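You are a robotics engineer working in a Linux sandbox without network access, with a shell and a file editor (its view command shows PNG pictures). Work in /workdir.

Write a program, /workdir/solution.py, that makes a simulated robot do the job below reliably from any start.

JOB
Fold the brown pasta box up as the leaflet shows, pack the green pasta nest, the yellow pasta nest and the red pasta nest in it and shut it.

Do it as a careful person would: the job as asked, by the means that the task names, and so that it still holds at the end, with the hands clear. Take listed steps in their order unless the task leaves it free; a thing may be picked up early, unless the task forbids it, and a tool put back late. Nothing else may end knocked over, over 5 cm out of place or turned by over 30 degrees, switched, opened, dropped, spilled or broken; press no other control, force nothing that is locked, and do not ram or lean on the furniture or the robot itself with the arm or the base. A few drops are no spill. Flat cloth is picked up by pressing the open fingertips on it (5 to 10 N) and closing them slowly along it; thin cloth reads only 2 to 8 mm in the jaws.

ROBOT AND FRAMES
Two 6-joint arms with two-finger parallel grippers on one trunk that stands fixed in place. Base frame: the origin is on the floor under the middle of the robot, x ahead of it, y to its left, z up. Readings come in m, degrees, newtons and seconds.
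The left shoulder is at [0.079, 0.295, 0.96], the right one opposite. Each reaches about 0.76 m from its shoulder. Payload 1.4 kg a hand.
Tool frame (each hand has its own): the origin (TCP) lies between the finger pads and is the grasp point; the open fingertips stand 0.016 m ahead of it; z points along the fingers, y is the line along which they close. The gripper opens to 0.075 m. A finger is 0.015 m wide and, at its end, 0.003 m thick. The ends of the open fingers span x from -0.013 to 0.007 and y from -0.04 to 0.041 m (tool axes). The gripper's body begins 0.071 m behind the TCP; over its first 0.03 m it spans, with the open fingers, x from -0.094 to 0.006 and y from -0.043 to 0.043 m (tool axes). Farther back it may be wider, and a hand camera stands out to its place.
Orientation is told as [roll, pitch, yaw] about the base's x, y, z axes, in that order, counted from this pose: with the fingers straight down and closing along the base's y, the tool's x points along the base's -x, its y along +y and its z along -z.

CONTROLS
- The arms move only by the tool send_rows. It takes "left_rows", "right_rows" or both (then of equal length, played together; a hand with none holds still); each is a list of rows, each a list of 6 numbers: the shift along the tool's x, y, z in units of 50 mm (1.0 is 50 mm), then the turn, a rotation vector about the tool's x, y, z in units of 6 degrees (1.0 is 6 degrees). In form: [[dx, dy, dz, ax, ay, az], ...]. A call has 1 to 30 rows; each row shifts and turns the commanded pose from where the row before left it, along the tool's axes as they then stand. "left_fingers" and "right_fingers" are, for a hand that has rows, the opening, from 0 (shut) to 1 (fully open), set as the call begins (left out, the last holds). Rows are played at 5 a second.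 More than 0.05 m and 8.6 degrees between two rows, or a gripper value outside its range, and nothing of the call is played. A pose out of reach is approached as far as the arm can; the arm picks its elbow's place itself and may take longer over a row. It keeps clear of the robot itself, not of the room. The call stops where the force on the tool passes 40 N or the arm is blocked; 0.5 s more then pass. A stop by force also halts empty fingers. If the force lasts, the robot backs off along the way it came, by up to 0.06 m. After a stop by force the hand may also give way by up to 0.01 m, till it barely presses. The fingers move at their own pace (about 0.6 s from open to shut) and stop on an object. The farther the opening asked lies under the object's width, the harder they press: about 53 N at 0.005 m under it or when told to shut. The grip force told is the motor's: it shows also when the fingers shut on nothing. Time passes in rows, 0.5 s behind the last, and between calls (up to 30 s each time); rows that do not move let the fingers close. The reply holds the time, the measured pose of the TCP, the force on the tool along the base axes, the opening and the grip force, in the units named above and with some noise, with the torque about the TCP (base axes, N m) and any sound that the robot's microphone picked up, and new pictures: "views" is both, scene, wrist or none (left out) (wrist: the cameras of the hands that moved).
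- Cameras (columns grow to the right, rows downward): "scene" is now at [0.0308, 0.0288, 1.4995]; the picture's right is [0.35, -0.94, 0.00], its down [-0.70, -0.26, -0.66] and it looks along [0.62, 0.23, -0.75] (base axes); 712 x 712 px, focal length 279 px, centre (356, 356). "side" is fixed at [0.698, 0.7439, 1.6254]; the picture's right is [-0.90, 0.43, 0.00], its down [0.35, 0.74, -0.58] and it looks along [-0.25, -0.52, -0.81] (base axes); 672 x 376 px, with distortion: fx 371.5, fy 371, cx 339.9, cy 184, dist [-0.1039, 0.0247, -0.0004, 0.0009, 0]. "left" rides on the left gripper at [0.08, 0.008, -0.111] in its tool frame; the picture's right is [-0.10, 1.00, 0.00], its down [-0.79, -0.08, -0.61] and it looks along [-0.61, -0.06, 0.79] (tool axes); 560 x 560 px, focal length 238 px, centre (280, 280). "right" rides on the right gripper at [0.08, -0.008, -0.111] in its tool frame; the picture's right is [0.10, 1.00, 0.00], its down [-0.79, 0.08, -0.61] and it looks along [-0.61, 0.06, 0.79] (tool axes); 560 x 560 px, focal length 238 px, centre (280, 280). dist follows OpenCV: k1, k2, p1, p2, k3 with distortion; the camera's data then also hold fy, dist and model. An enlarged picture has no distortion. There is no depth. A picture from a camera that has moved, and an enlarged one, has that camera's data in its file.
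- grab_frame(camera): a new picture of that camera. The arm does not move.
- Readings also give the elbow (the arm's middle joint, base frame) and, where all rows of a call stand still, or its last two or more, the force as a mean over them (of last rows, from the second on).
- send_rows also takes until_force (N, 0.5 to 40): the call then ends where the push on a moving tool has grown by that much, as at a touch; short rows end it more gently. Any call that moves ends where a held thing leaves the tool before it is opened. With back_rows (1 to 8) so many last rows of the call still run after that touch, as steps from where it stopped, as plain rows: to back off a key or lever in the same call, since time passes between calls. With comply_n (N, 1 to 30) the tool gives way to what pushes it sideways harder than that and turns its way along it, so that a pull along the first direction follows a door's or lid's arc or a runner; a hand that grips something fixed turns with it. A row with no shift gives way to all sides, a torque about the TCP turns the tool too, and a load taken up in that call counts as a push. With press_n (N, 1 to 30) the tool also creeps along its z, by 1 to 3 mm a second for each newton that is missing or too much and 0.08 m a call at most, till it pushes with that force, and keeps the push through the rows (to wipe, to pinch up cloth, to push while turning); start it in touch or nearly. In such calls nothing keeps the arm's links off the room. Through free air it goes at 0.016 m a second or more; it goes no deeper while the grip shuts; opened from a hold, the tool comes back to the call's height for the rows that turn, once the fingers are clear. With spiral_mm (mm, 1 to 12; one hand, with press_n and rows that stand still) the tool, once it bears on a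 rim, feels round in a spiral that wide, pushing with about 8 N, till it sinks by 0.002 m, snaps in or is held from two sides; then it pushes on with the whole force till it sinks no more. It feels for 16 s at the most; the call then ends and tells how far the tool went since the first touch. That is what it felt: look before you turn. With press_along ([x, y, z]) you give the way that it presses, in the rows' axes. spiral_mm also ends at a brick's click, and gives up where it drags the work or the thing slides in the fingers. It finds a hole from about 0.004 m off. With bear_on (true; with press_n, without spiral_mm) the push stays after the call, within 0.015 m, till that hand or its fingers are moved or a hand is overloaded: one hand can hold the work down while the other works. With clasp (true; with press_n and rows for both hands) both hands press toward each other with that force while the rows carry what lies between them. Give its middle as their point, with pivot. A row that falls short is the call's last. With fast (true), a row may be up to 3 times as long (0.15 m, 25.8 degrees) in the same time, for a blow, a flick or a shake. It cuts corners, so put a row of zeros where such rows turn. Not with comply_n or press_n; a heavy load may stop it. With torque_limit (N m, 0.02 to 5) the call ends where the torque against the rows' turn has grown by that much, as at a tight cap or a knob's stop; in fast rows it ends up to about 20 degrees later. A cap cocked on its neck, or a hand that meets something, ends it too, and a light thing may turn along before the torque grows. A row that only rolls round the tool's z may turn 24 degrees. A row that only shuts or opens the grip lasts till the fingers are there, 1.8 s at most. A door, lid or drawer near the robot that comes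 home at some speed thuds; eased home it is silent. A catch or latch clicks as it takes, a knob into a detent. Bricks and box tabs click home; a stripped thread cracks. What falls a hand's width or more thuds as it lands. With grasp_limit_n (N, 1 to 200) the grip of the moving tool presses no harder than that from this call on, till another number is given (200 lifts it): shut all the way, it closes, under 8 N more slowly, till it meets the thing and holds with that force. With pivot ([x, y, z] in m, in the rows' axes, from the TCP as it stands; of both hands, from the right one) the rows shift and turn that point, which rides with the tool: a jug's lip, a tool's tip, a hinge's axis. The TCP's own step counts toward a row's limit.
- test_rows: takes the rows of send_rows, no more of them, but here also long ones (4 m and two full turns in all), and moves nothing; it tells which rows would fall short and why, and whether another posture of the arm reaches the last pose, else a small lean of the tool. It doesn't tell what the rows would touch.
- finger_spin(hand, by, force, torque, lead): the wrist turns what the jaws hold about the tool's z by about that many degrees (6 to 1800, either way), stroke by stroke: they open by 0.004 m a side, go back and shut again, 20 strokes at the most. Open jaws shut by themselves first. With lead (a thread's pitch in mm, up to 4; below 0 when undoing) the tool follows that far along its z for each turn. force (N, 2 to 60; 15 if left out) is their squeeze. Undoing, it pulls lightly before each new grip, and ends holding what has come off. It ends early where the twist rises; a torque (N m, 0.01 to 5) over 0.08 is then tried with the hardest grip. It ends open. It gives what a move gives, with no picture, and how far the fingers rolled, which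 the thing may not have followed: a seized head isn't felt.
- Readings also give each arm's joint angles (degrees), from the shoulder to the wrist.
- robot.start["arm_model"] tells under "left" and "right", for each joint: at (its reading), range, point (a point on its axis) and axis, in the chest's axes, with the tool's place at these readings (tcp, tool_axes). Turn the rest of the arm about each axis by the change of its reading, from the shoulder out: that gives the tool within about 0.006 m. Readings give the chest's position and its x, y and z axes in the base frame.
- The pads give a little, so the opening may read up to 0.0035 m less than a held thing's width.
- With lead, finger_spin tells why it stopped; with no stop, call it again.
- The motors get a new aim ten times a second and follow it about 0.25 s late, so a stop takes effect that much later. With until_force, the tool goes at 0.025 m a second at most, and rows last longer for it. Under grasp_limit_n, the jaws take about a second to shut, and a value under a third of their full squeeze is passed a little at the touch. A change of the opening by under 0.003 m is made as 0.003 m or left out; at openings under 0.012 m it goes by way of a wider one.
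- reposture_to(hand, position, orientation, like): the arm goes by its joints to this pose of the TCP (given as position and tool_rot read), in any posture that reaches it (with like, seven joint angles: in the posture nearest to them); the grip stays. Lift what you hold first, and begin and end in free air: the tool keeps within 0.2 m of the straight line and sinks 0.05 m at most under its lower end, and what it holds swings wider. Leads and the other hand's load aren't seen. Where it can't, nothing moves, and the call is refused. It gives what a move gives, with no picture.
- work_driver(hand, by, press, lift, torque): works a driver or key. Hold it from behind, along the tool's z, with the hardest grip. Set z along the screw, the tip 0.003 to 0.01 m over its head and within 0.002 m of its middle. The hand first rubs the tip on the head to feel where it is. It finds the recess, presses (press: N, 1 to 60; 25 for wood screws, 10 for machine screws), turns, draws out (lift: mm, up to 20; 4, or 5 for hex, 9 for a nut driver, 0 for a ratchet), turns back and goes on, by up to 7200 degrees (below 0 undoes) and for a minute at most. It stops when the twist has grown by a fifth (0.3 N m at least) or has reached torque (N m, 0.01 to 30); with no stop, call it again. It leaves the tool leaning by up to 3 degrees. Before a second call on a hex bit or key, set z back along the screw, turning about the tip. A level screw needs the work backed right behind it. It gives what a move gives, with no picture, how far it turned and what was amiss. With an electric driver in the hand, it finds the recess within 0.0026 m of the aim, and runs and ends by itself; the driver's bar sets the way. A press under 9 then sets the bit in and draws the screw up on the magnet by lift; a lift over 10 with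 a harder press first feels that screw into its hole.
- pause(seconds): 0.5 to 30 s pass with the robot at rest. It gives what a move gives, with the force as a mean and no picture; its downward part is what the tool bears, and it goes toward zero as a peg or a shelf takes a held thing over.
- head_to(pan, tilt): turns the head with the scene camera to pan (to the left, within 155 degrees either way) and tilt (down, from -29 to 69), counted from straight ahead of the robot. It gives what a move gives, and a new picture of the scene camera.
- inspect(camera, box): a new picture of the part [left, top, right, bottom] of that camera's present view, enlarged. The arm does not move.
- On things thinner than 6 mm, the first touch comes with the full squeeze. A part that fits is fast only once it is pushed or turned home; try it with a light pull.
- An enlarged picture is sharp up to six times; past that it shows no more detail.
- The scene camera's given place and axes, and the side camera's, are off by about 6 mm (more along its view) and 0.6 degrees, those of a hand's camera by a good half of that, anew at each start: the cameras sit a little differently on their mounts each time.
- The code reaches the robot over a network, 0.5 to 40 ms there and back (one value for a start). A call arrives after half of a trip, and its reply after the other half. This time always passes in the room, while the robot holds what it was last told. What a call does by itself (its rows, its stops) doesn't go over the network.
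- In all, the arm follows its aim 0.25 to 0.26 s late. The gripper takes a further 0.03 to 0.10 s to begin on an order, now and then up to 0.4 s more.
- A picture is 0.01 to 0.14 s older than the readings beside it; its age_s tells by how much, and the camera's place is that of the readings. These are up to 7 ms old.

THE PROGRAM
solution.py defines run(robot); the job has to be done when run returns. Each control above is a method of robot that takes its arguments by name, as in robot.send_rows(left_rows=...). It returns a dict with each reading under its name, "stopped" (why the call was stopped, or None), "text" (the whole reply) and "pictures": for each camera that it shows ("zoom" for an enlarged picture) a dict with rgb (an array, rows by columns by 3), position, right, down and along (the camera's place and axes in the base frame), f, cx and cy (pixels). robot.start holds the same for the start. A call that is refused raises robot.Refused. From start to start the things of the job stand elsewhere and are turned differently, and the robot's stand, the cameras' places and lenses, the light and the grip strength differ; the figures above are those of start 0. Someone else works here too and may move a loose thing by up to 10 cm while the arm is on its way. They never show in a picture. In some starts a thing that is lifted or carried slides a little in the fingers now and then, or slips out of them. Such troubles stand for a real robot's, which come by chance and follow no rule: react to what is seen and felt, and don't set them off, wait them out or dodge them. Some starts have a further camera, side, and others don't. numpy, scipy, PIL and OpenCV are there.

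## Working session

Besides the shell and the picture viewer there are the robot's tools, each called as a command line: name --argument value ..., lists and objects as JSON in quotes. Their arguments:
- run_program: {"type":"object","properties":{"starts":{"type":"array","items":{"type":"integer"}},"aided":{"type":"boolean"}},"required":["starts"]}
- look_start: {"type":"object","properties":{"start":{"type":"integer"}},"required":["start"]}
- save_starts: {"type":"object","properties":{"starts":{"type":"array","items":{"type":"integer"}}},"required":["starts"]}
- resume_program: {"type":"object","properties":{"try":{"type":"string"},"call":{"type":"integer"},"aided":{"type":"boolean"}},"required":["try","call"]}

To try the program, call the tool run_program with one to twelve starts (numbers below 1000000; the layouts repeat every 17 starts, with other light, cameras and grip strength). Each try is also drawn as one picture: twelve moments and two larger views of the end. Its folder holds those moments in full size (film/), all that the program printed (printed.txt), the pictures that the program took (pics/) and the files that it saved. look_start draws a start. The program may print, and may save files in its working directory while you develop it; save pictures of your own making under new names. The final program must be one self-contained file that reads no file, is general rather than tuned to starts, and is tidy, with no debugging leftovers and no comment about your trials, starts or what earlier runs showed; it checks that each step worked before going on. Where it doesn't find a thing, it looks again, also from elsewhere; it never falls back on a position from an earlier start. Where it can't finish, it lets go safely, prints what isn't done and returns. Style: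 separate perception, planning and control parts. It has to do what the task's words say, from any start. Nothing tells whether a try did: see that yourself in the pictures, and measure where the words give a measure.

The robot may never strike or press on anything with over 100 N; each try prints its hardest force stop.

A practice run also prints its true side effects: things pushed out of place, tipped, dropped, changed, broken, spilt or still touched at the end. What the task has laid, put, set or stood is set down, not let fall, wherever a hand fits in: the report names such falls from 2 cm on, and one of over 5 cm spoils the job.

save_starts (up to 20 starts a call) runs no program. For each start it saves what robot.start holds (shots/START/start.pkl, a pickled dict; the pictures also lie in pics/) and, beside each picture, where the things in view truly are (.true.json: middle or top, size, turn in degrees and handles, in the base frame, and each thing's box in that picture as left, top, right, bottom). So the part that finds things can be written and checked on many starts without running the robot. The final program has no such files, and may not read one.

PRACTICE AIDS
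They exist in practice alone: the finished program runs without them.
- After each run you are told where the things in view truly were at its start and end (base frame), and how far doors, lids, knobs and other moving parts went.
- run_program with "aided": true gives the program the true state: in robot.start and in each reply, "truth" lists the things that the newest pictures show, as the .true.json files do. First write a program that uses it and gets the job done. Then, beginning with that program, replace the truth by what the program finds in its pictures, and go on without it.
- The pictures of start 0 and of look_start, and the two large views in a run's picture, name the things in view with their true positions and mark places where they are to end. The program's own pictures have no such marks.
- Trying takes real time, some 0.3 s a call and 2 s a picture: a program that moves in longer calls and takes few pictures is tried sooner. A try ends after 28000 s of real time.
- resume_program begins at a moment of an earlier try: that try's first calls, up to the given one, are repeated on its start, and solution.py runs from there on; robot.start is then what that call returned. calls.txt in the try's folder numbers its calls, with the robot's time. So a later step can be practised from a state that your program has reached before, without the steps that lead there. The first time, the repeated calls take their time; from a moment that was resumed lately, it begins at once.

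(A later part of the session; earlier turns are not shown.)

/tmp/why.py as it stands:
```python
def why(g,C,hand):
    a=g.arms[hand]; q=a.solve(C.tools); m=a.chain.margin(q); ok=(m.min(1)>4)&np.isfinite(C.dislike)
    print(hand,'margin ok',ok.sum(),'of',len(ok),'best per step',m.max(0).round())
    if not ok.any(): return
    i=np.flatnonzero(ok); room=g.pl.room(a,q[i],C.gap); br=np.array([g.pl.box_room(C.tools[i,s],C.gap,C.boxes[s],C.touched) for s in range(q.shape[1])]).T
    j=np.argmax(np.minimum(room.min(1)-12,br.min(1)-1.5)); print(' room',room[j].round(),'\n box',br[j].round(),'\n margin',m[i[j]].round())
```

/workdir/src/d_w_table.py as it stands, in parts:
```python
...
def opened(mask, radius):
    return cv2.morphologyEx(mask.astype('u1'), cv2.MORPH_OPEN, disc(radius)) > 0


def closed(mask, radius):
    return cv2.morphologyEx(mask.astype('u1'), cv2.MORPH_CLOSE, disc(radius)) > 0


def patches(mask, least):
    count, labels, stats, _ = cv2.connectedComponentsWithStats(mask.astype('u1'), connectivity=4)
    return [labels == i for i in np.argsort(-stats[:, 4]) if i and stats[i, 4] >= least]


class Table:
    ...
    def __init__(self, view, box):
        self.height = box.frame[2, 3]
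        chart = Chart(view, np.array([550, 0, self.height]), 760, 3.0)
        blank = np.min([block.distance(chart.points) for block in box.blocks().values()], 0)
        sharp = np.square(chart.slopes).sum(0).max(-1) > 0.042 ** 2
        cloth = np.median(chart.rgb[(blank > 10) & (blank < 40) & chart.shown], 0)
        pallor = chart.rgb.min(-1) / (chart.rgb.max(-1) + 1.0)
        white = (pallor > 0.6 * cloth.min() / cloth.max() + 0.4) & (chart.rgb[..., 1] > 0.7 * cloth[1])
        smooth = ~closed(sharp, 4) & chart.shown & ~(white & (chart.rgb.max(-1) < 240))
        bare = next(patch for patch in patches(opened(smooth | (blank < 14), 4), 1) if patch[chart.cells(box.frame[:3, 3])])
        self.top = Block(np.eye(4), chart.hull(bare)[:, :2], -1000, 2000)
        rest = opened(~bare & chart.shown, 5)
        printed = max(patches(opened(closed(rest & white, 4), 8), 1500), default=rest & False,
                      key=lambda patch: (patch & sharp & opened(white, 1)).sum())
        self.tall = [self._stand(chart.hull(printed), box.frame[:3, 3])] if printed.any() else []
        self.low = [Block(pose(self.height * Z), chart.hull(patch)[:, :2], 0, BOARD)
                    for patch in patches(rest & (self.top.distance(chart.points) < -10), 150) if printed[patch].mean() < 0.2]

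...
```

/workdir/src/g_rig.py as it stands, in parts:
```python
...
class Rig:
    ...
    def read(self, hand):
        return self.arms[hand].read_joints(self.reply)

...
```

```bash
cd /workdir; cat src/f_steps.py; cat /tmp/t8.py /tmp/load.py /tmp/vl.py dev/lab2.py
```

```text
# ======================================================================================
# Planning: the steps of the leaflet
# ======================================================================================
# Each function gives the ways to hold the box, then the ways to make each stroke that is still needed.
# A flat panel is first nudged up by friction on its edge. Then its crease is broken, and at last set by folding it
# far past its place, for it keeps only a little over half of its fold.

FRONT = ['front wall', 'wall top', 'inner wall']
LID = ['back wall', 'lid', 'flap']
KEPT = 0.58
NUDGE_LEANS = {-14: 0, -7: 0.3, 0: 0.8}
BREAK_LEANS = {0: 0.4, 8: 0.1, 16: 0}
SET_LEANS = {0: 0.1, 8: 0, 16: 0}
NEST_PLACES = [(-46, -18), (46, -18), (0, 37)]


def bent(box, names, rows):
    return [box.folded(dict(zip(names, row))) for row in np.reshape(rows, (len(rows), -1))]


def edge_points(name, spread):
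    panel = PANELS[name]
    edge = panel.crease + panel.outward * panel.length
    return [(*(edge + panel.axis * along)[:2], abs(along) / 120) for along in (-spread, 0, spread)]


def stiff_crease_strokes(box, name, top, depth):
    """The strokes that fold a side or a wing to top."""
    now, lever, points, touched = box.angles[name], PANELS[name].length - 1, edge_points(name, 22), family(name)
    strokes = []
    if now < 6:
        angles = np.array([0, 0, 4, 8, 13, 18, 24, 30])
        lifts = np.r_[-6, (40 + 9 * angles[1:]) / lever]
        strokes.append(pushing(bent(box, [name], angles), name, points, 0, lifts, 17, NUDGE_LEANS, touched).meant('nudge', {name: 11}))
    if now < 33:
        angles = np.r_[max(now, 9), np.linspace(max(now, 9), 76, 7)]
        lifts = np.interp(angles - angles[0], [0, 19, 53, 67], [0, 390, 390, 280]) / lever
        inward = np.r_[0, np.interp(angles[1:], [10, 50, 76], [9.5, 6.5, 4])]
        strokes.append(pushing(bent(box, [name], angles), name, points, 5.5, lifts, inward, BREAK_LEANS, touched).meant('push', {name: 42}))
    angles = np.linspace(max(now, 42) - 7, top, 8)
    lifts = np.interp(angles - angles[0], [15, 55, 105], [0, 130, 200]) / (lever - depth)
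    last = pushing(bent(box, [name], angles), name, points, depth, lifts, 0, SET_LEANS, touched)
    return strokes + [last.meant('set', {name: max(now, KEPT * top - 2)})]


def side_ways(box, name, top):
    way = PANELS[name].outward[0]
    spots = [(-way * x, y, abs(x - 10) / 150) for x in (-10, 20, 50) for y in (-45, 0, 45)]
    return pressing(bent(box, [name], [0, top]), 'base', spots, -24 * Z), *stiff_crease_strokes(box, name, top, 15)


def ear_ways(box, name, top):
    now, panel = box.angles[name], PANELS[name]
    way, end = np.sign(panel.crease[:2])
    upright, point = box.folded({panel.parent: 88}), (way * 100, end * 115)
    spots = [(x, y, 0) for x in (-45, 0, 45) for y in (-40, 0, 40)] + [(x, -end * y, 0.1) for x in (-45, 0, 45) for y in (110, 160)]
    strokes = []
    if now < 33:
        angles = np.linspace(0, 80, 7)
        forces = np.interp(angles, [0, 25, 60, 80], [0, 3, 3, 1])
        strokes.append(sweeping(bent(upright, [name], angles), name, point, 16, forces, 4).meant('push', {name: 40}))
    angles = np.linspace(max(now, 45) - 5, top, 9)
    forces = np.interp(angles - angles[0], [0, 35, 115], [0, 1, 2.5])
    strokes.append(sweeping(bent(upright, [name], angles), name, point, 19, forces, 10).meant('set', {name: KEPT * top}))
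    return pressing(bent(box, [name], [0, top]), 'base', spots, -12 * Z), *strokes


def front_ways(box):
    now, points, strokes = [box.angles[name] for name in FRONT], edge_points('inner wall', 15), []
    if now[0] + now[1] / 2 < 8:
        shapes = [(0, 0, 0), (0, 0, 0), (2, 2, 1), (4, 3, 2), (8, 6, 3), (14, 11, 6), (22, 17, 9), (31, 23, 11), (41, 28, 12)]
        nudge = pushing(bent(box, FRONT, shapes), 'inner wall', points, 0, [-6, 1, 1.3, 1.6, 2.2, 3, 4, 5, 5.5],
                        [13, 13, 13, 13, 12, 10, 8, 5, 2], NUDGE_LEANS, FRONT)
        now = [15, 10, 0]
        strokes.append(nudge.meant('nudge', zip(FRONT, now)))
    shapes = [now] + [(wall, max(now[1], min(25, now[1] + (wall - now[0]) / 2)), max(now[2], 5)) for wall in np.linspace(now[0], 92, 7)]
    push = pushing(bent(box, FRONT, shapes), 'inner wall', points, 10, [0, 0, 1.5, 2.5, 2.5, 2.5, 2, 2], 0, {16: 0.1, 24: 0}, FRONT)
    spots = [(x, y, abs(x) / 150) for x in (-30, 0, 30) for y in (30, 50)]
    return pressing(bent(box, FRONT[:1], [0, 90]), 'base', spots, -24 * Z), *strokes, push.meant('push', zip(FRONT, (50, 15, 2)))


def roll_ways(box):
    wall, top, inner = (box.angles[name] for name in FRONT)
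    shapes = [(wall, top, inner), (max(wall, 72), max(top, 25), inner), (86, max(top, 42), max(inner, 5)), (90, max(top, 56), max(inner, 6)),
              (89, 70, 10), (89, 86, 14), (88, 82, 28), (89, 80, 42), (90, 80, 56)]
    forces = -np.array([0, 0, 1, 2, 3, 4, 6, 6, 4])[:, None] * Z
    roll = rolling(bent(box, FRONT, shapes), 'inner wall', -170, forces, 62)
    spots = [(x, y, abs(x) / 150) for x in (-30, 0, 30) for y in (50, 100, 140)]
    return pressing(bent(box, FRONT, [(50, 0, 0), (90, 90, 0)]), 'base', spots, -14 * Z), roll.meant('roll', zip(FRONT, (90, 80, 100)))


def click_ways(box):
    press = pressing([box], 'base', [(0, -73, 0)], -25 * Z)
    press.tools[..., 2, 3] += WALL + 2
    press.touched = FRONT
    return None, press.meant('click', zip(FRONT, (90, 90, 90)))


def lid_hold(box, name, top, spots, force):
    """Ways to lay the lid flat and hold it there."""
    boxes = bent(box, LID[:2], np.outer([1, 0.5, 0], [box.angles[each] for each in LID[:2]]))
    return pressing(boxes + [boxes[-1].folded({name: top})], 'lid', spots, -force * Z)


def wing_ways(box, name, top):
    way = PANELS[name].outward[0]
    spots = [(-way * x, y, abs(x - 10) / 150) for x in (-10, 20, 50) for y in (160, 195, 230)]
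    return lid_hold(box, name, top, spots, 24), *stiff_crease_strokes(box.folded({'back wall': 0, 'lid': 0}), name, top, 10)


def flap_ways(box, top):
    """The flap is nudged if it is flat, and else folded to top."""
    flat, now, points = box.folded({'back wall': 0, 'lid': 0}), box.angles['flap'], edge_points('flap', 35)
    if now < 11:
        stroke = pushing(bent(flat, ['flap'], [0, 0, 4, 8, 15, 24, 33, 42]), 'flap', points, 0, [-6, 1, 1.3, 1.7, 2.6, 3.7, 4.7, 5.3],
                         [14, 14, 14, 14, 14, 13, 12, 10], NUDGE_LEANS, ['flap']).meant('nudge', {'flap': 20})
    else:
        stroke = pushing(bent(flat, ['flap'], np.r_[now, np.linspace(now, top, 7)]), 'flap', points, 7, [0, 0, 2, 4, 4.5, 4, 3, 3],
                         [0, 4, 4, 3, 2, 0, 0, 0], BREAK_LEANS, ['flap']).meant('push', {'flap': 52})
    spots = [(x, y, abs(x) / 150 + (205 - y) / 200) for x in (-35, 0, 35) for y in (160, 180, 205)]
    return lid_hold(box, 'flap', 100, spots, 20), stroke


def back_ways(box, lay):
    """The back wall is raised, with the lid, by a finger under the flap's edge; with lay it is then laid back."""
    wall, lid, flap = (box.angles[name] for name in LID)
    if flap < 35:
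        rows = [(5, 3, 2, 33), (11, 8, 4, 37), (19, 15, 6, 40), (28, 24, 8, 41), (38, 32, 8, 41), (50, 32, 8, 40), (62, 30, 8, 38),
                (75, 28, 8, 35), (88, 26, 8, 32)]
    else:
        rows = [(12, 4, 5, 36), (24, 6, 5, 41), (36, 8, 5, 41), (48, 10, 5, 41), (59, 12, 5, 40), (70, 14, 5, 38), (80, 17, 5, 35),
                (90, 22, 5, 32)]
    rows = np.array([(wall, lid, 0, 30)] + [row for row in rows if row[0] + row[1] > wall + lid + 5]) + [0, 0, flap, 0]
    boxes, path, forces = bent(box, LID, rows[:, :3]), [], []
    for shape, lean in zip(boxes, rows[:, 3]):
        frame, fingers = inverse(box.frame) @ shape.panel('flap'), np.array([0, -sind(lean), -cosd(lean)])
        path.append((place(frame, (0, 308.5, 0)) + 9 * (fingers if fingers @ frame[:3, 2] < 0 else -frame[:3, 1]))[1:])
        forces.append(0.6 * unit([-path[-1][1], path[-1][0] - 76.5]))
    lift = tracing(boxes, path, rows[:, 3], forces, -1, family('back wall'), (-30, 0, 30))
    strokes = [lift.meant('push' if lay else 'set', zip(LID, (36 if lay else 43, 6)))]
    if lay:
        spots = [(x, y, abs(x) / 100 + (y - 170) / 200) for x in (-30, 0, 30) for y in (170, 190, 220)]
        press = pressing(bent(box, LID[:2], np.outer(np.linspace(1, 0, 5), (40, 6))), 'lid', spots, -4 * Z)
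        strokes.append(press.meant('lay', zip(LID, (3, 3))))
    spots = [(x, y, abs(x) / 150) for x in (-60, -30, 0, 30, 60) for y in (-40, -25)]
    return pressing([box, box.folded({'back wall': 88, 'lid': 27})], 'base', spots, -16 * Z), *strokes


def packing_ways(box, foot, places):
    ends = [(*place(box.frame, (*spot, CARD)), 0) for spot in places]
    return None, carrying(box, foot, ends, box.frame[2, 3] + WALL + 16, 0).meant('carry')


def shutting_ways(box):
    """One open hand lays the lid over. The other backs the front wall, and then tucks the flap in behind it."""
    wall, lid, flap = (box.angles[name] for name in LID)
    # back wall, lid, how far up the lid the leading fingertip lies, its force and the fingers' lean
    rows = np.array([(wall - 4, lid - 3, 100, 0, 50), (56, 8, 90, 1, 46), (70, 10, 80, 1.5, 42), (82, 13, 72, 2, 40), (90, 20, 68, 3, 38),
                     (90, 34, 66, 4, 37), (90, 48, 65, 5, 36), (90, 64, 63, 4.5, 35), (90, 69, 62, 6, 35), (90, 74, 61, 11, 35),
                     (90, 80, 60, 16, 34), (90, 86, 60, 16, 31), (90, 90, 60, 12, 28)])
    rows[1:, :2] = np.maximum(rows[1:, :2], rows[0, :2])
    boxes = [shape.folded({'flap': max(flap, 100 * (shape.angles['lid'] > 65))}) for shape in bent(box, LID[:2], rows[:, :2])]
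    frames = inverse(box.frame) @ np.array([shape.panel('lid') for shape in boxes])
    path = place(frames, PANELS['lid'].crease * Y) + frames[:, :3, 1] * rows[:, 2:3]
    push = tracing(boxes, path[:, 1:], rows[:, 4], frames[:, 1:3, 2] * rows[:, 3:4], -1, family('back wall'), spins=(-90, 90))
    leading = np.sign(push.tools[:, 0, :3, 1] @ -box.frame[:3, 1])[:, None] * FULL_GAP / 2 * Y
    push.tools, push.spots, push.gap = push.tools @ pose(-leading)[:, None], push.spots + leading, FULL_GAP
    back = tracing(bent(box, LID[:2], [(90, 30), (90, 50), (90, 64)]), [(-79, 35)] * 3, [0] * 3, [(1.5, 0)] * 3, 1, FRONT,
                   extras={8: 0.2, 16: 0.1, 24: 0, 32: 0, 40: 0.1}, spins=range(-135, 136, 45))
    rows = np.array([(62, flap - 2, 0), (62, max(flap, 66), 1), (62, max(flap, 80), 2), (62, 95, 3.5), (63, 108, 4.5), (67, 108, 4.5),
                     (69, 107, 4.5), (69, 107, 4.5)])
    boxes = bent(box.folded({'back wall': 90}), LID[1:], rows[:, :2])
    path = [place(inverse(box.frame) @ shape.panel('flap'), (0, 308.5, 0))[1:] - [0, 7] for shape in boxes]
    tuck = tracing(boxes, path, [0] * 8, rows[:, 2:] * [1, 0], 1, FRONT + LID, extras={0: 0, 5: 0.05, 10: 0.4},
                   spins=(-100, -90, -80, 80, 90, 100))
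    return push.meant('shut', zip(LID, (90, 90, 90))), back, tuck


def moving_ways(box, moved):
    """Ways to bring the box to another place: by a standing wall, or else with a finger on the blank."""
    boxes = [box.at(between(box.frame, moved.frame, share)) for share in np.linspace(0, 1, 5)]
    ways = [pinching(boxes, name, CARD).meant('lug') for name in ('left side', 'right side') if box.angles[name] > 60]
    if box.angles['inner wall'] > 75:
        ways.append(pinching(boxes, 'front wall', 9.2).meant('lug'))
    if not ways and np.allclose(box.frame[:3, :3], moved.frame[:3, :3]):
        spots = [(x, y, np.hypot(x, y - 50) / 100) for x in (-30, 0, 30) for y in (20, 50, 80)]
        ways.append(pressing(boxes, 'base', spots, -6 * Z + 3.5 * unit(moved.frame[:3, 3] - box.frame[:3, 3])).meant('slide'))
    return ways
exec(open('/tmp/vl.py').read())
ims=[]; OUT={}
for n in range(17):
    D=data(n,'053' if n in (2,3,0,10,14) else '054'); v=headview(D,D['head'][0]); t=time.time()
    c=search_place(v,Box(pose((420,100,750))),280,180,14); fits=[refine(v,b,(20,20,6,0.6,0.6,5),(4,2.5,1.5,1.2))[0] for b in c]; b=max(fits,key=lambda b:likeness(v,b)); t=time.time()-t
    b=b.at(level(b.frame,750)); e=untwist(inverse(D['box'].frame)@b.frame)
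    T=Table(v,b); ch=Chart(v,V(550,0,750),760,3.0); im=ch.rgb.copy(); pts=ch.points+[0,0,2]
    for bl,c in [(T.top,(0,0,255))]+[(x,(255,0,0)) for x in T.low]+[(x,(0,160,0)) for x in T.tall]: im[np.abs(bl.distance(pts)+1)<3]=c
    ims.append(cv2.resize(im[::-1,::-1][60:420,20:480],(320,250),interpolation=cv2.INTER_AREA))
    print(n,len(T.low),len(T.tall),end=" | ")
    OUT[n]=(b,T,{t['name'].split()[0]:V(*t['centre'])*1000+12*Z for t in D['start']['truth'] if 'nest' in t['name']})
sheet(ims,5); pickle.dump(OUT,open('/workdir/dev/layouts.pkl','wb'))
import pickle,time,os,glob,sys
os.chdir('/tmp')
for f in sorted(glob.glob('/workdir/src/[a-y]_*.py'))+['/workdir/dev/lab2.py']: exec(compile(open(f).read(),f,'exec'))
import json
def V(*a): return np.array(a,float)
START=pickle.load(open('/workdir/shots/9/start.pkl','rb'))
exec(open('/tmp/load.py').read())
def draw(view,box,size=None):
    im=view.rgb.copy(); im[view.open==0]//=2; _,m,h=OUTLINE.seen(view,box); s=view.support(m-h,m+h,1)
    for p,c in zip(view.project(m),s): cv2.circle(im,p.round().astype(int).tolist(),1,(0,0,255) if c>0 else (255,0,0),-1)
    return im if size is None else cv2.resize(im,(size,size),interpolation=cv2.INTER_AREA)
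def sheet(ims,cols,path='/tmp/g.png'):
    ims=ims+[ims[0]*0]*(-len(ims)%cols); cv2.imwrite(path,np.vstack([np.hstack(ims[i:i+cols]) for i in range(0,len(ims),cols)])[...,::-1])
def data(n,run='053'):
    D=pickle.load(open(f'/workdir/runs/{run}_start{n}/data.pkl','rb')); D['arms']={h:Arm(D['start'],h) for h in HANDS}; D['box']=Box(box_truth(D['start'])); return D
def headview(D,r):
    pic=list(r['pictures'].values())[0]; return View(pic,camera_pose(pic),np.vstack([a.outline(a.read_joints(D['head'][0]),75) for a in D['arms'].values()]))
import pickle
np.set_printoptions(precision=1, suppress=True, linewidth=170)
_log=open('log.txt','w')
def log(*a): print(*a,file=_log,flush=True)
SHORT = {'left side': 'L', 'right side': 'R', 'left front ear': 'lf', 'right front ear': 'rf', 'left back ear': 'lb', 'right back ear': 'rb', 'front wall': 'F', 'wall top': 'T', 'inner wall': 'I', 'back wall': 'B', 'lid': 'D', 'lid flap': 'P', 'left lid wing': 'lw', 'right lid wing': 'rw'}
def angles(r):
    tr = {t['name'][16:]: t for t in r.get('truth', [])}
    a = ' '.join(f"{k}={tr[n]['now']:.0f}" for n, k in SHORT.items() if n in tr and abs(tr[n]['now']) > 0.5)
    return a + ''.join(f" |{t['centre'][0]*1000:.0f},{t['centre'][1]*1000:.0f},{t['centre'][2]*1000:.0f},{t['yaw']:.0f}" + (f" tilt {t['tilt']}" if t['tilt'] else '') for t in r.get('truth', []) if t['name'] == 'brown pasta box')
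def box_truth(r):
    t = [t for t in r['truth'] if t['name'] == 'brown pasta box'][0]
    return pose([t['centre'][0]*1000, t['centre'][1]*1000, 750], turn(Z,t['yaw']))
def slim(r): return {k:v for k,v in r.items()}
```

```bash
cd /workdir; cat dev/lab3.py
```

```text
import json,time
CAL={'left': ([-0.00447, 0.00674, -0.00689, -0.06468, -0.00612, 0.02893], [-17.92, 1.13, 1.13]), 'right': ([0.0122, 0.02865, -0.03072, 0.0067, 0.03364, 0.01326], [-4.06, -2.3, -1.01])}
START=pickle.load(open('/workdir/shots/9/start.pkl','rb'))
START['truth']=json.load(open('/workdir/shots/9/pics/000_scene.true.json'))['things']
DRY=False
NAME={'lid flap':'flap','left lid wing':'left wing','right lid wing':'right wing'}
def V(*a): return np.array(a,float)
class Lab(Rig):
    def __init__(s,robot,known={}):
        Rig.__init__(s,robot,START)
        for h in HANDS:
            a=s.arms[h]; a.offsets=np.array(CAL[h][0]); a.shift=np.array(CAL[h][1])
            a.offsets=a.offsets-a.sag(a.solve(pose([350,100 if h=='left' else -50,850],turn(Y,-15)@DOWN)))
        s.box=Box(box_truth(START),known); s.looked=False; s.rec=[]; s.tag=''; s.pl=Planner(s.arms,750)
        s.pl.things=[Block(s.box.frame@pose((255,0,0),turn(Y,12)),rectangle(0,150,-100,450),0,280),Block(s.box.frame,rectangle(-151,-41,-515,-235),0,33)]
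        F0=s.box.frame; s.pl.free=lambda c,b: min(bl.distance(c).min() for bl in s.pl.things)>15 and place(inverse(F0),b)[:,0].min()>-185 and place(inverse(F0),c)[:,0].min()>-200
        s.track()
    def save(s): pickle.dump(s.rec,open('rec.pkl','wb'))
    def track(s,dry={},r=None):
        if DRY: s.box=s.box.folded(dry); return
        r=r or s.reply
        for t in r.get('truth',[]):
            n=t['name'][16:]; n=NAME.get(n,n)
            if t['name']=='brown pasta box': s.box=s.box.at(box_truth(r))
            elif t['name'].startswith('brown pasta box') and n in PANELS: s.box=s.box.folded({n:t['now']})
    def sync(s,up=8):
        for h in HANDS:
            q=s.read(h); T=s.arms[h].chain.forward(q); T[2,3]+=up; q=s.arms[h].chain.solve(T); e=Rotation.from_matrix(T[:3,:3]*[-1,1,-1]).as_euler('xyz',degrees=True)
            s.reply=s.robot.reposture_to(hand=h,position=(T[:3,3]/1000).tolist(),orientation=e.tolist(),like=np.degrees(np.insert(q,2,0)).tolist()); s.aims[h]=q
    def go(s,paths,pace=STEADY,gaps=None,**kw):
        ok=s.play(paths,pace,gaps,**kw); DRY or s.track(); s.rec.append((dict(s.aims),{k:v for k,v in s.reply.items()}))
        for l in s.reply['text'].split('\n'):
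            if 'sound' in l or 'click' in l or 'heard' in l: log('   !!',l[:150])
        if not ok:
            log('STOP',str(s.reply['stopped'])[:70]); s.save()
            if 'left the tool' not in str(s.reply['stopped']): raise Trouble('stop')
    def pt(s,h,spot): return place(inverse(s.box.frame)@s.tool(h),spot)
    def F(s,h,spot): return s.box.frame[:3,:3].T@s.push(h,spot)
    def say(s,tag,*ks):
        f=lambda v,k=1:','.join(f'{x:.{k}f}' for x in v)
        log(tag,*[f"{k.hand[0]} p={f(s.pt(k.hand,k.spot))} F={f(s.F(k.hand,k.spot),0)}/{s.reply[k.hand+'_contact_force'][2]:.0f} g={s.gap(k.hand):.0f}" for k in ks],angles(s.reply))
    def travel(s,h,q,gap):
        o=other(h); a=s.arms[h]; beside=np.vstack([s.arms[o].outline(x,s.gap(o)) for x in (s.joints(o),s.aims[o])])
        way=s.pl.route(h,s.joints(h),q,max(gap,s.gap(h)),s.box,beside)
        if way is None:
            for x in (s.joints(h),q): log('ROUTE',s.pl.room(a,x[None],gap),s.pl.box_room(a.tool(x[None]),gap,s.box),apart(a.outline(x[None],gap),beside),a.chain.margin(x),np.degrees(x))
            raise Trouble('no route '+h)
        s.go({h:a.aim(way[1:])},FAST,{h:gap},grasp_limit_n=200)
    def reach(s,k,by): s.travel(k.hand,k.arm.solve(pose(by)@k.tools[0]),k.gap)
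    def shift(s,h,by,pace=STEADY,gap=None):
        a=s.arms[h]; q=s.joints(h); s.go({h:[a.aim(q),a.aim(a.solve(pose(by)@a.tool(q)))]},pace,None if gap is None else {h:gap})
    def park(s,*hs):
        for h in hs or HANDS: s.travel(h,s.arms[h].REST,s.gap(h))
    def hold(s,k):
        s.reach(k,10*Z); s.go({k.hand:[*k.aims(0),k.aims()[-1]]},8); s.say('hold',k)
    def describe(s,tag,ks):
        if ks is None: raise Trouble('no plan '+tag)
        for k in ks:
            T=inverse(s.box.frame)@k.tools[0]; log('PLAN',tag,k.hand,f'{k.cost:.2f}','at',place(T,k.spot).round(),'z',(T[:3,2]*100).round(),'x',(T[:3,0]*100).round())
        return ks
    def look(s,p=(0,0,30),half=70,cam='scene'):
        if cam=='scene' and not s.looked:
            d=s.box.frame[:3,3]-[30,0,1500]; s.looked=s.robot.head_to(pan=float(np.degrees(np.arctan2(d[1],d[0]))),tilt=60)['pictures']['scene']
        pic=s.looked if cam=='scene' else START['pictures']['side']
        c=place(inverse(camera_pose(pic)),place(s.box.frame,p)); u,v=pic['f']*c[:2]/c[2]+[pic['cx'],pic['cy']]
        r=s.robot.inspect(camera=cam,box=[int(u-half),int(v-half),int(u+half),int(v+half)]); s.track(r=r); return r
    def state(s): log('STATE',s.reply['t'],{k:round(v) for k,v in s.box.angles.items() if abs(v)>0.5},s.box.frame[:2,3],round(np.degrees(np.arctan2(s.box.frame[1,0],s.box.frame[0,0]))))
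def shapes(box,name,angs): return [box.folded({name:a}) for a in angs]
def both(g,hold,k,idx,pace=6,shift=(0,0,0),load=1,**kw):
    f=k.forces[idx]*load*[1,1,0]*0.7
    g.go({k.hand:k.aims(load,shift)[idx],hold.hand:hold.arm.aim(hold.joints[[-1]*len(f)],hold.forces[0]-f,hold.spot)},pace,**kw)
def touch(g,hold,k):
    out=unit(k.forces[0]*[-1,-1,0]); a=k.arm; h=k.hand; low=foremost(k.tools[:1,:3,:3],-Z)[0]
    g.reach(k,out*12+Z*12)
    q=a.solve(pose(out*11)@k.tools[0]); g.go({h:a.aim(q,-9*Z,k.spot)},SLOW); dz=place(g.tool(h),low)[2]-750; g.say(f'down dz={dz:.1f}',k)
    g.go({h:a.aim(a.solve(pose(Z*dz)@k.tools[0]),-4*Z-8*out,k.spot)},SLOW); g.say('edge',k)
    both(g,hold,k,[0],8,Z*dz); g.say('load',k); return dz
def nudge(g,hold,k,top):
    out=unit(k.forces[0]*[-1,-1,0]); n=len(k.tools)
    for attempt in range(5):
        dz=touch(g,hold,k); p0=place(g.tool(k.hand),k.spot)
        both(g,hold,k,list(range(1,n)),6,Z*dz); g.say('lift',k); slip=(place(g.tool(k.hand),k.spot)-p0-k.points[-1]+k.points[0])@-out
        both(g,hold,k,[n-1],12,Z*dz+out*12,0); g.say(f'off slip={slip:.0f}',k)
        if slip<15 or DRY: break
    g.track(top); return dz
NL={-14:0,-7:0.3,0:0.8}
def away(g,k,by,top=None):
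    a=k.arm; g.go({k.hand:a.aim(a.solve(pose(by)@g.tool(k.hand)))},STEADY)
def side(g,name,hands=HANDS):
    sx=np.sign(PANELS[name].crease[0]); pts=[(sx*139.5,y,abs(y)/100) for y in (-35,0,35)]; fam=[n for n in PANELS if n.startswith(name[:4]) and 'wing' not in n]
    A=np.array([0,0,4,8,13,18,24,30.]); N=pushing(shapes(g.box,name,A),name,pts,[0]*8,[-5,1,4,6,7.5,8.5,9,9],[16]*8,{0:0,6:0},fam)
    A=np.array([8,8,18,28,40,52,64,76]); M=np.interp(A,[8,28,62,76],[0,.42,.42,.3])
    P=pushing(shapes(g.box,name,A),name,pts,[5.5]*8,M/0.046,np.interp(A,[10,50,76],[9,6,4])*(np.arange(len(A))>0),{0:0.4,8:0.1,16:0},fam)
    A=np.array([35,50,65,80,95,110,125,140.]); S=pushing(shapes(g.box,name,A),name,pts,[15]*8,np.interp(A,[50,90,130,140],[0,.14,.16,.25])/0.035,[0]*8,{0:0.1,8:0,16:0},fam)
    H=pressing(shapes(g.box,name,[0,140]),'base',[(-sx*x,y,abs(x-10)/150) for x in (-10,20,50) for y in (-45,0,45)],-24*Z)
    hold,k1,k2,k3=g.describe(name,g.pl.pair(H,[N,P,S],hands)); out=unit(k1.forces[0]*[-1,-1,0]); dz=-2
    g.stage(hold)
    if g.box.angles[name]<5: dz=nudge(g,hold,k1,{name:8})
    if g.box.angles[name]<5: raise Trouble('not cracked')
    if g.box.angles[name]<33:
        g.reach(k2,out*7+Z*(dz+3)); g.go({k2.hand:k2.aims(0,Z*dz+out*5)[0]},SLOW); g.say('ready',k2)
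        for idx in ([0,1],[2,3,4],[5,6,7]): both(g,hold,k2,idx,6,Z*dz); g.say('break',k2)
        both(g,hold,k2,[5,4],14,Z*dz+out*12,0); g.track({name:42})
    g.reach(k3,out*7); both(g,hold,k3,list(range(8)),10,Z*dz); g.say('set',k3)
    g.reply=g.robot.pause(seconds=4); g.say('wait',k3)
    both(g,hold,k3,[6,5,4,3,2,1],14,Z*dz,0); g.say('rest',k3); g.track({name:80}); g.shift(hold.hand,12*Z); g.look(); g.state()
def ear(g,name,top=152,hands=HANDS,first=True):
    p=PANELS[name]; sx=np.sign(p.crease[0]); sy=np.sign(p.crease[1]); b=g.box.folded({p.parent:88}); pt=(sx*100,sy*(73.2+42))
    A=np.linspace(0,80,7); S1=sweeping(shapes(b,name,A),name,pt,16,np.interp(A,[0,25,60,80],[0,3,3,1]),4)
    A=np.linspace(45 if first else 75,top,9); S2=sweeping(shapes(b,name,A),name,pt,19,np.interp(A,[45,80,160],[0,1,2.5]),10)
    H=pressing(shapes(g.box,name,[0,top]),'base',[(x,y,0) for x in (-45,0,45) for y in (-40,0,40)]+[(x,y*-sy,0.1) for x in (-45,0,45) for y in (110,160) if first],-12*Z)
    hold,k,k2=g.describe(name,g.pl.pair(H,[S1 if first else S2,S2],hands)); out=g.box.frame[:3,0]*sx
    g.stage(hold,k)
    if first:
        g.reach(k,out*16)
        for idx in ([0,1,2],[3,4],[5,6]): both(g,hold,k,idx,8,-2*Z); g.say('ear',k)
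        both(g,hold,k,[5,4,3,2],14,-2*Z,0); g.say('rest',k); g.track({name:42})
    g.reach(k2,-10*unit(k2.forces[1]))
    for idx in ([0,1,2,3,4],[5,6],[7,8]): both(g,hold,k2,idx,8,-2*Z); g.say('ear',k2)
    g.reply=g.robot.pause(seconds=3); g.say('wait',k2)
    both(g,hold,k2,[7,6,5,4,3,2],14,-2*Z,0); g.say('rest',k2); g.track({name:88}); g.shift(k.hand,55*Z,FAST); g.shift(hold.hand,12*Z); g.look(); g.state()
def stage(g,hold,*ks):
    o=other(hold.hand)
    if apart(g.arms[o].outline(g.joints(o),g.gap(o)),hold.outline())<15: g.park(o)
    g.hold(hold)
Lab.stage=stage
def slide(g,to,hands=HANDS,press=8):
    by=V(*to,750)-g.box.frame[:3,3]; boxes=[g.box.at(pose(by*t)@g.box.frame) for t in np.linspace(0,1,5)]
    k=g.describe('slide',[g.pl.single(pressing(boxes,'base',[(x,y,np.hypot(x,y-30)/100) for x in (-30,0,30) for y in (-30,0,30)],-press*Z+0.55*(press+.5)*unit(by)),hands)])[0]
    o=other(k.hand)
    if apart(g.arms[o].outline(g.joints(o),g.gap(o)),k.outline())<15: g.park(o)
    g.reach(k,10*Z); g.go({k.hand:[k.aims(0)[0],k.arm.aim(k.joints[0],-press*Z,k.spot)]},8); g.say('on',k); g.go({k.hand:k.aims()},STEADY); g.say('slid',k)
    left=(k.points[-1]-place(g.tool(k.hand),k.spot))*[1,1,0]; log('left',left)
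    if np.linalg.norm(left)>5: g.go({k.hand:k.aims(1,left)[-1]},STEADY); g.say('slid',k)
    g.go({k.hand:k.arm.aim(g.joints(k.hand),-press*Z/2,k.spot)}); g.shift(k.hand,14*Z)
    if DRY: g.box=boxes[-1]
    g.look(); g.state()
def front(box,FTI): return [box.folded({'front wall':f,'wall top':t,'inner wall':i}) for f,t,i in FTI]
def jaws(g,h,gap,limit=200,rest=1): g.go({h:[g.aims[h]]},gaps={h:gap},rest=rest,grasp_limit_n=limit)
def roll(g,A,fz,cam=False):
    B=front(g.box,A+[(90,80,56)]); R=rolling(B,'inner wall',-131.1-39,-np.array(fz+[4])[:,None]*Z,62)
    H=pressing(front(g.box,[(50,0,0),(90,90,0)]),'base',[(x,y,abs(x)/150) for x in (-30,0,30) for y in (50,100,140)],-14*Z)
    hold,k=g.describe('roll',g.pl.pair(H,[R])); out=-g.box.frame[:3,1]; dz=-1
    g.stage(hold); g.reach(k,out*10+Z*5)
    for i in range(len(B)): both(g,hold,k,[i],6,Z*dz); g.say(f'roll {B[i].angles["front wall"]:.0f},{B[i].angles["wall top"]:.0f},{B[i].angles["inner wall"]:.0f}',k)
    return hold,k
class Spot:
    def __init__(s,hand,spot=(0,0,16)): s.hand,s.spot=hand,V(*spot)
def multi(box,names,rows): return [box.folded(dict(zip(names,r))) for r in rows]
LID=['back wall','lid','flap']; LIDFAM=LID+['left wing','right wing']
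def polar_way(box,rows):
    """rows: r, phi, lean, force along the arc, force inward, B, D"""
    r,phi,lean,ft,fr,B,D=np.array(rows,float).T; out=np.c_[cosd(phi),sind(phi)]; up=np.c_[-sind(phi),cosd(phi)]
    return tracing(multi(box,LID[:2],zip(B,D)),out*r[:,None]+[76.5,0],lean,up*ft[:,None]-out*fr[:,None],-1,LIDFAM,(-30,0,30))
def edge_way(box,rows,depth=9):
    """rows: B, D, P, lean"""
    boxes=multi(box,LID,[r[:3] for r in rows]); path=[]; F=[]
    for b,(B,D,P,lean) in zip(boxes,rows):
        f=inverse(box.frame)@b.panel('flap' if P<70 else 'lid'); e=place(f,(0,308.5 if P<70 else 268,0)); fing=V(0,-sind(lean),-cosd(lean))
        p=e+depth*(fing if fing@f[:3,2]<0 else -f[:3,1]); path.append(p[1:]); r=unit(p[1:]-[76.5,0]); F.append(0.6*V(-r[1],r[0]))
    return tracing(boxes,path,[r[3] for r in rows],F,-1,LIDFAM,(-30,0,30))
def back_ways(box):
    P=box.angles['flap']
    if P<35: W=edge_way(box,[(0,0,P,30),(5,3,P+2,33),(11,8,P+4,37),(19,15,P+6,40),(28,24,P+8,41),(38,32,P+8,41),(50,32,P+8,40),(62,30,P+8,38),(75,28,P+8,35),(88,26,P+8,32)])
    else: W=edge_way(box,[(b,d,P+5,l) for b,d,l in ((1,1,30),(12,4,36),(24,6,41),(36,8,41),(48,10,41),(59,12,40),(70,14,38),(80,17,35),(90,22,32))])
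    H=pressing([box,box.folded({'back wall':88,'lid':27})],'base',[(x,y,abs(x)/150) for x in (-60,-30,0,30,60) for y in (-40,-25)],-16*Z)
    return H,[W]
def lid_hold(box,name,top,pts,force):
    flat=box.folded({'back wall':0,'lid':0}); return pressing([box,flat,flat.folded({name:top})],'lid',pts,-force*Z)
def wing_ways(box,name):
    now=box; sx=np.sign(PANELS[name].crease[0]); pts=[(sx*126.3,y,abs(y-210)/100) for y in (190,210,232)]; fam=[name]; box=box.folded({'back wall':0,'lid':0})
    A=np.array([0,0,4,8,13,18,23,28.]); N=pushing(shapes(box,name,A),name,pts,[0]*8,[-6,1,2,3,4,5.3,6.5,7.6],[17]*8,NL,fam)
    A=np.array([9,9,18,28,40,52,64,76]); M=np.interp(A,[9,28,62,76],[0,.37,.37,.26])
    P=pushing(shapes(box,name,A),name,pts,[5.5]*8,M/0.038,np.interp(A,[10,50,76],[10,7,4])*(np.arange(len(A))>0),{0:0.4,8:0.1,16:0},fam)
    A=np.array([35,50,68,86,104,122,140,157.]); S=pushing(shapes(box,name,A),name,pts,[10]*8,np.interp(A,[50,90,140,160],[0,4,6,8]),[0]*8,{0:0.1,8:0,16:0},fam)
    H=lid_hold(now,name,150,[(-sx*x,y,abs(x-10)/150) for x in (-10,20,50) for y in (160,195,230)],24)
    return H,[N,P,S]
def flap_ways(box):
    now=box; name='flap'; pts=[(x,308.5,abs(x)/150) for x in (-35,0,35)]; fam=[name]; box=box.folded({'back wall':0,'lid':0})
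    A=np.array([0,0,4,8,15,24,33,42.]); N=pushing(shapes(box,name,A),name,pts,[0]*8,[-6,1,1.3,1.7,2.6,3.7,4.7,5.3],[14,14,14,14,14,13,12,10],NL,fam)
    A=np.array([15,15,30,46,63,80,98,116.]); P=pushing(shapes(box,name,A),name,pts,[7]*8,[0,0,2,4,4.5,4,3,3],[0,4,4,3,2,0,0,0],{0:0.4,8:0.1,16:0},fam)
    H=lid_hold(now,name,100,[(x,y,abs(x)/150+(205-y)/200) for x in (-35,0,35) for y in (160,180,205)],20)
    return H,[N,P]
def back(g,lay=True):
    hold,k2=g.describe('back',g.pl.pair(*back_ways(g.box))); out=g.box.frame[:3,1]; n=len(k2.tools)
    g.stage(hold); dz=-1
    g.reach(k2,out*20+Z*3); g.go({k2.hand:k2.aims(0,out*15)[0]},SLOW); g.say('ready',k2); dz=0
    for idx in ([0],[1,2],[3],[4],[5],[6,7],[8,9]) if lay else ([0,1],[2,3],[4,5],[6,7],[8]): both(g,hold,k2,idx,8 if idx[0]<5 else 12,Z*dz); g.say('raise',k2)
    if not lay: g.reply=g.robot.pause(seconds=4)
    both(g,hold,k2,[n-2,n-3,n-4,n-5],16,Z*dz+out*10,0); g.track({'back wall':45,'lid':20}); g.shift(k2.hand,out*40); g.look((0,130,0),90); g.say('rest',k2)
    if lay:
        if g.box.angles['back wall']<30: raise Trouble('back')
        B=g.box.angles['back wall']; k=g.describe('lay',[g.pl.single(pressing(multi(g.box,LID,[(B*t,g.box.angles['lid']*t,0) for t in np.linspace(1,0,5)]),'lid',[(x,y,abs(x)/100+(y-170)/200) for x in (-30,0,30) for y in (170,190,220)],-4*Z),[k2.hand],hold.outline())])[0]
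        g.reach(k,12*Z); g.go({k.hand:k.aims()},STEADY); g.say('laid',k); g.reply=g.robot.pause(seconds=4); g.go({k.hand:k.aims(0)[::-1]},STEADY); g.shift(k.hand,15*Z); g.track({'back wall':12}); g.say('rest',k)
    g.shift(hold.hand,12*Z); g.look((0,130,0),90); g.state()
def wing(g,name):
    hold,k1,k2,k3=g.describe(name,g.pl.pair(*wing_ways(g.box,name))); out=unit(k1.forces[0]*[-1,-1,0]); up={n:g.box.angles[n] for n in LID[:2]}
    g.stage(hold); g.box=g.box.folded({'back wall':0,'lid':0}); fr=g.box.frame
    dz=nudge(g,hold,k1,{name:9})
    if g.box.angles[name]<5: raise Trouble('not cracked')
    g.reach(k2,out*7+Z*(dz+3)); g.go({k2.hand:k2.aims(0,Z*dz+out*5)[0]},SLOW); g.say('ready',k2)
    for idx in ([0,1],[2,3,4],[5,6,7]): both(g,hold,k2,idx,6,Z*dz); g.say('break',k2)
    both(g,hold,k2,[5,4],14,Z*dz+out*12,0); g.track({name:42})
    g.reach(k3,out*7); both(g,hold,k3,list(range(8)),10,Z*dz); g.say('set',k3)
    g.reply=g.robot.pause(seconds=4); g.say('wait',k3)
    both(g,hold,k3,[6,5,4,3,2,1],14,Z*dz,0); g.say('rest',k3); g.track({name:88}); g.shift(k3.hand,60*Z,FAST); g.go({hold.hand:hold.aims(0,12*Z)[::-1]}); g.track(up); g.look((0,130,0),90); g.state()
def flap(g,first):
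    H,W=flap_ways(g.box); hold,k2=g.describe('flap',g.pl.pair(H,W[:1] if first else W[1:])); out=g.box.frame[:3,1]; up={n:g.box.angles[n] for n in LID[:2]}
    g.stage(hold); g.box=g.box.folded({'back wall':0,'lid':0}); dz=-2
    if first: nudge(g,hold,k2,{'flap':18})
    else:
        g.reach(k2,out*7+Z*(dz+3)); g.go({k2.hand:k2.aims(0,Z*dz+out*5)[0]},SLOW); g.say('ready',k2)
        for idx in ([0,1],[2,3,4],[5,6,7]): both(g,hold,k2,idx,6,Z*dz); g.say('break',k2)
        both(g,hold,k2,[6,5,4,3],14,Z*dz+out*12,0); g.say('rest',k2); g.track({'flap':60})
    g.shift(k2.hand,40*Z,FAST); g.go({hold.hand:hold.aims(0,12*Z)[::-1]}); g.track(up); g.look((0,130,0),90); g.state()
TRAY={'left side':89,'right side':89,'left front ear':90,'right front ear':90,'left back ear':84,'right back ear':82,'front wall':90,'wall top':78,'inner wall':102}
def lug(g,to,yaw,name='front wall',hands=HANDS):
    goal=pose((*to,750),turn(Z,yaw)); boxes=[g.box.at(between(g.box.frame,goal,t)) for t in np.linspace(0,1,5)]; p=PANELS[name]
    C=pinching(boxes,name,(p.crease+p.outward*38)[:2],-p.outward[:2],range(-45,46,9),32)
    if name=='front wall': C.tools[...,:3,3]+=3.3*np.array([b.frame[:3,1] for b in boxes]); C.touched+=['inner wall','wall top']
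    k=g.describe('lug',[g.pl.single(C,hands)])[0]; o=other(k.hand)
    if apart(g.arms[o].outline(g.joints(o),g.gap(o)),k.outline())<15: g.park(o)
    g.reach(k,-35*k.tools[0,:3,2]); g.go({k.hand:k.aims()[0]}); jaws(g,k.hand,0,12,5); g.say('grip',k)
    g.go({k.hand:k.aims()},STEADY); g.say('moved',k); jaws(g,k.hand,32,rest=2)
    if DRY: g.box=boxes[-1]
    g.shift(k.hand,-40*k.tools[-1,:3,2]); g.look(); g.state()
TRAY|={'wall top':92,'inner wall':87}
def tracing(boxes,path,leans,forces,sign,touched,alongs=(0,),extra={0:0},spins=(-90,-70,70,90)):
    """path: (y,z) in the box frame; fingers point toward sign*y."""
    F=boxes[0].frame; ahead=F[:3,1]*sign; path=np.array(path,float); forces=np.array(forces,float)
    x,more,tilt,spin=grid(alongs,list(extra),range(-36,37,12),spins)
    R=slanted(ahead,more[:,None]+np.array(leans,float),tilt[:,None],spin[:,None])
    spots=foremost(R[:,len(path)//2],ahead-0.3*Z)
    tips=place(F,np.c_[0*path[:,0],path])+x[:,None,None]*F[:3,0]
    T=held_at(tips,R,spots[:,None]); T[...,2,3]+=np.maximum(0,F[2,3]+2-place(T,CORNERS)[...,2].min(-1))
    return Choices(T,spots,np.c_[0*forces[:,0],forces]@F[:3,:3].T,0,np.abs(x)/100+np.array([extra[m] for m in more])+(tilt/50)**2+0.3*cosd(spin),boxes,touched)
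def on_lid(box,rows):
    """rows: B, D, u, normal force, force up the lid"""
    boxes=multi(box,LID[:2],[r[:2] for r in rows]); fr=[inverse(box.frame)@b.panel('lid') for b in boxes]
    return boxes,[place(f,(0,124.7+r[2],0))[1:] for f,r in zip(fr,rows)],[(f[:3,2]*r[3]+f[:3,1]*r[4])[1:] for f,r in zip(fr,rows)]

def flap_set(g,top=172):
    box=g.box.folded({'back wall':0,'lid':0}); name='flap'; pts=[(x,308.5,abs(x)/150) for x in (-35,0,35)]; up={n:g.box.angles[n] for n in LID[:2]}
    A=np.linspace(40,top,8); S=pushing(shapes(box,name,A),name,pts,[12]*8,np.interp(A,[50,90,140,160,175],[0,2.5,3,5,12]),[0]*8,{0:0.1,8:0,16:0},[name,'lid'])
    H=lid_hold(g.box,name,150,[(x,y,abs(x)/150) for x in (-35,0,35) for y in (135,150)],14)
    hold,k=g.describe('set',g.pl.pair(H,[S])); g.stage(hold); g.box=box; out=box.frame[:3,1]
    g.reach(k,out*12)
    for idx in ([0,1,2,3],[4,5],[6,7]): both(g,hold,k,idx,10,-2*Z); g.say('set',k)
    g.reply=g.robot.pause(seconds=6); g.say('wait',k)
    both(g,hold,k,[6,5,4,3,2],14,-2*Z,0); g.say('rest',k); g.track({name:100}); g.shift(k.hand,60*Z,FAST); g.go({hold.hand:hold.aims(0,12*Z)[::-1]}); g.track(up); g.look((0,130,0),90); g.state()
def shut(g,u=120):
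    rows=[(b,d,g.box.angles['flap'],l) for b,d,l in ((42,4,36),(56,7,36),(70,10,34),(82,14,32),(90,22,28),(90,36,22),(90,50,16),(90,62,12),(90,72,10),(90,80,10),(90,90,10))]
    W=edge_way(g.box,rows,18); W.forces=W.forces*2
    H=pressing([g.box,g.box.folded({'back wall':90,'lid':24})],'base',[(x,y,abs(x)/150) for x in (-60,-30,0,30,60) for y in (-40,-25)],-12*Z)
    k=g.pl.single(W,['left']); hold=g.pl.single(H,['right'],Stroke(k.arm,k.tools[:5],k.spot,k.forces[:5],0).outline()); g.describe('shut',[hold,k]); g.stage(hold); g.reach(k,g.box.frame[:3,1]*15)
    for idx in ([0,1],[2,3],[4]): both(g,hold,k,idx,12); g.say('shut',k)
    g.shift(hold.hand,60*Z-25*g.box.frame[:3,1]); g.shift(hold.hand,20*Z-90*g.box.frame[:3,1],FAST)
    for i in range(5,len(rows)): g.go({k.hand:k.aims()[i]},10); g.say('shut',k)
    return hold,k
def hooking(box,rows,gap=0):
    """rows: B, D, steepness, force"""
    boxes=multi(box,LID[:2],[r[:2] for r in rows]); F=box.frame; steep=V(*[r[2] for r in rows]); spot=V(-22,0,-1.2)
    sign,more,tilt,spin=grid((1,-1),(-10,0,10,20),range(-36,37,12),(-20,0,20)); nu=more[:,None]+steep
    R=slanted(F[:3,1],np.where(sign[:,None]>0,nu-47,nu-133),tilt[:,None],spin[:,None]+90*(1-sign[:,None])); tips=np.array([place(b.panel('lid'),(0,268.5,0)) for b in boxes])
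    f=np.array([r[3]*unit(place(F,(0,10,0))-t) for r,t in zip(rows,tips)])
    return Choices(held_at(tips,R,spot),spot,f,gap,(more/20)**2+(tilt/50)**2+(spin/35)**2,boxes,LIDFAM)
def hook(g):
    rows=[(42,6,55,0),(54,8,57,.5),(66,10,60,1),(78,13,63,1.5),(90,18,66,2),(90,32,69,2),(90,46,72,2),(90,58,76,2),(90,70,81,2),(90,78,85,2),(90,85,88,2)]
    C=hooking(g.box,rows)
    if DRY: exec(open('/tmp/why.py').read(),globals()); why(g,C,'right'); why(g,C,'left')
    k=g.describe('hook',[g.pl.single(C)])[0]; g.park(other(k.hand)); g.reach(k,g.box.frame[:3,1]*10+10*Z)
    for i in range(len(rows)): g.go({k.hand:k.aims()[i]},10); g.say('hook',k)
    return k
def shut_ways(box):
    B0,D0,P0=[box.angles[n] for n in LID]
    rows=[(b,d,u,f,0) for b,d,u,f in ((B0-4,D0-3,100,0),(56,8,90,1),(70,10,80,1.5),(82,13,72,2),(90,20,68,3),(90,34,66,4),(90,48,65,5),(90,64,63,4.5),(90,69,62,6),(90,74,61,11),(90,80,60,16),(90,86,60,16),(90,90,60,12))]
    boxes,path,F=on_lid(box,rows); boxes=[b.folded({'flap':max(P0,100*(b.angles['lid']>65))}) for b in boxes]
    W=tracing(boxes,path,[50,46,42,40,38,37,36,35,35,35,34,31,28],F,-1,LIDFAM,(0,),{0:0},(-90,90)); W.gap=75
    R=W.tools[:,0,:3,:3]; off=np.sign(R[:,:,1]@-box.frame[:3,1])[:,None]*37.5*Y; W.tools=W.tools@pose(-off)[:,None]; W.spots=W.spots+off
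    H=tracing([box.folded({'back wall':90,'lid':d}) for d in (30,50,64)],[(-79,35)]*3,[0]*3,[(1.5,0)]*3,1,['front wall','wall top'],(0,),{8:0.2,16:0.1,24:0,32:0,40:0.1},range(-135,136,45))
    T=[(62,P0-2,0),(62,66,1),(62,80,2),(62,95,3.5),(63,108,4.5),(67,108,4.5),(69,107,4.5),(69,107,4.5)]
    boxes=multi(box,LID,[(90,d,p) for d,p,_ in T]); frs=[inverse(box.frame)@b.panel('flap') for b in boxes]
    K=tracing(boxes,[place(fr,(0,308.5,0))[1:]-[0,7] for fr in frs],[0]*8,[(t[2],0) for t in T],1,['flap','wall top','front wall','inner wall','lid'],(0,),{0:0,5:0.05,10:0.4},(-100,-90,-80,80,90,100))
    return H,W,K
def shut2(g):
    H,W,K=shut_ways(g.box)
    if DRY: exec(open('/tmp/why.py').read(),globals()); why(g,H,'right'); why(g,K,'right'); why(g,W,'left')
    k,hold,t=g.describe('shut',g.pl.pair(W,[H,K])); y=g.box.frame[:3,1]
    g.reach(hold,-12*y); g.go({hold.hand:hold.aims(0)[0]},SLOW); g.reach(k,y*10-5*Z)
    for idx in ([0,1,2],[3,4],[5,6],[7]): g.go({k.hand:k.aims()[idx],hold.hand:hold.aims()[[0]*len(idx)]},10); g.say('shut',k,hold)
    g.track({'back wall':90,'lid':62}); g.reach(t,-12*y)
    for i,j in zip(range(8),(7,7,7,7,7,8,9,10)): g.go({t.hand:t.aims()[i],k.hand:k.aims()[j]},6); g.say('tuck',k,t)
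    g.go({k.hand:k.aims()[11]},SLOW); g.say('more',k,t); g.look((0,-30,50),50); g.shift(t.hand,-30*y+5*Z); g.say('out',k)
    for j in (12,): g.go({k.hand:k.aims()[j]},SLOW); g.say('down',k)
    return t,k
```

```bash
cd /workdir; python - <<'E'
s=open('src/d_w_table.py').read()
old=s[s.index("        rest = opened(~bare & chart.shown, 5)"):s.index("        self.tall =")]
new='''        rest = opened(~bare & chart.shown, 5)
        paper = (pallor > 0.72) & (chart.rgb[..., 1] > 0.7 * cloth[1])
        printed = max(patches(closed(rest & paper, 5), 3000), default=rest & False, key=lambda patch: (patch & sharp).sum())
'''
s=s.replace(old,new)
open('src/d_w_table.py','w').write(s)
E
time python /tmp/t8.py
```

```text
0 1 1 | 1 3 1 | 2 1 1 | 3 1 1 | 4 3 1 | 5 1 1 | 6 1 1 | 7 1 1 | 8 1 1 | 9 1 1 | 10 1 1 | 11 1 1 | 12 1 1 | 13 1 1 | 14 1 1 | 15 2 1 | 16 3 1 | 
real	0m57.592s
user	1m0.138s
sys	0m1.195s
```

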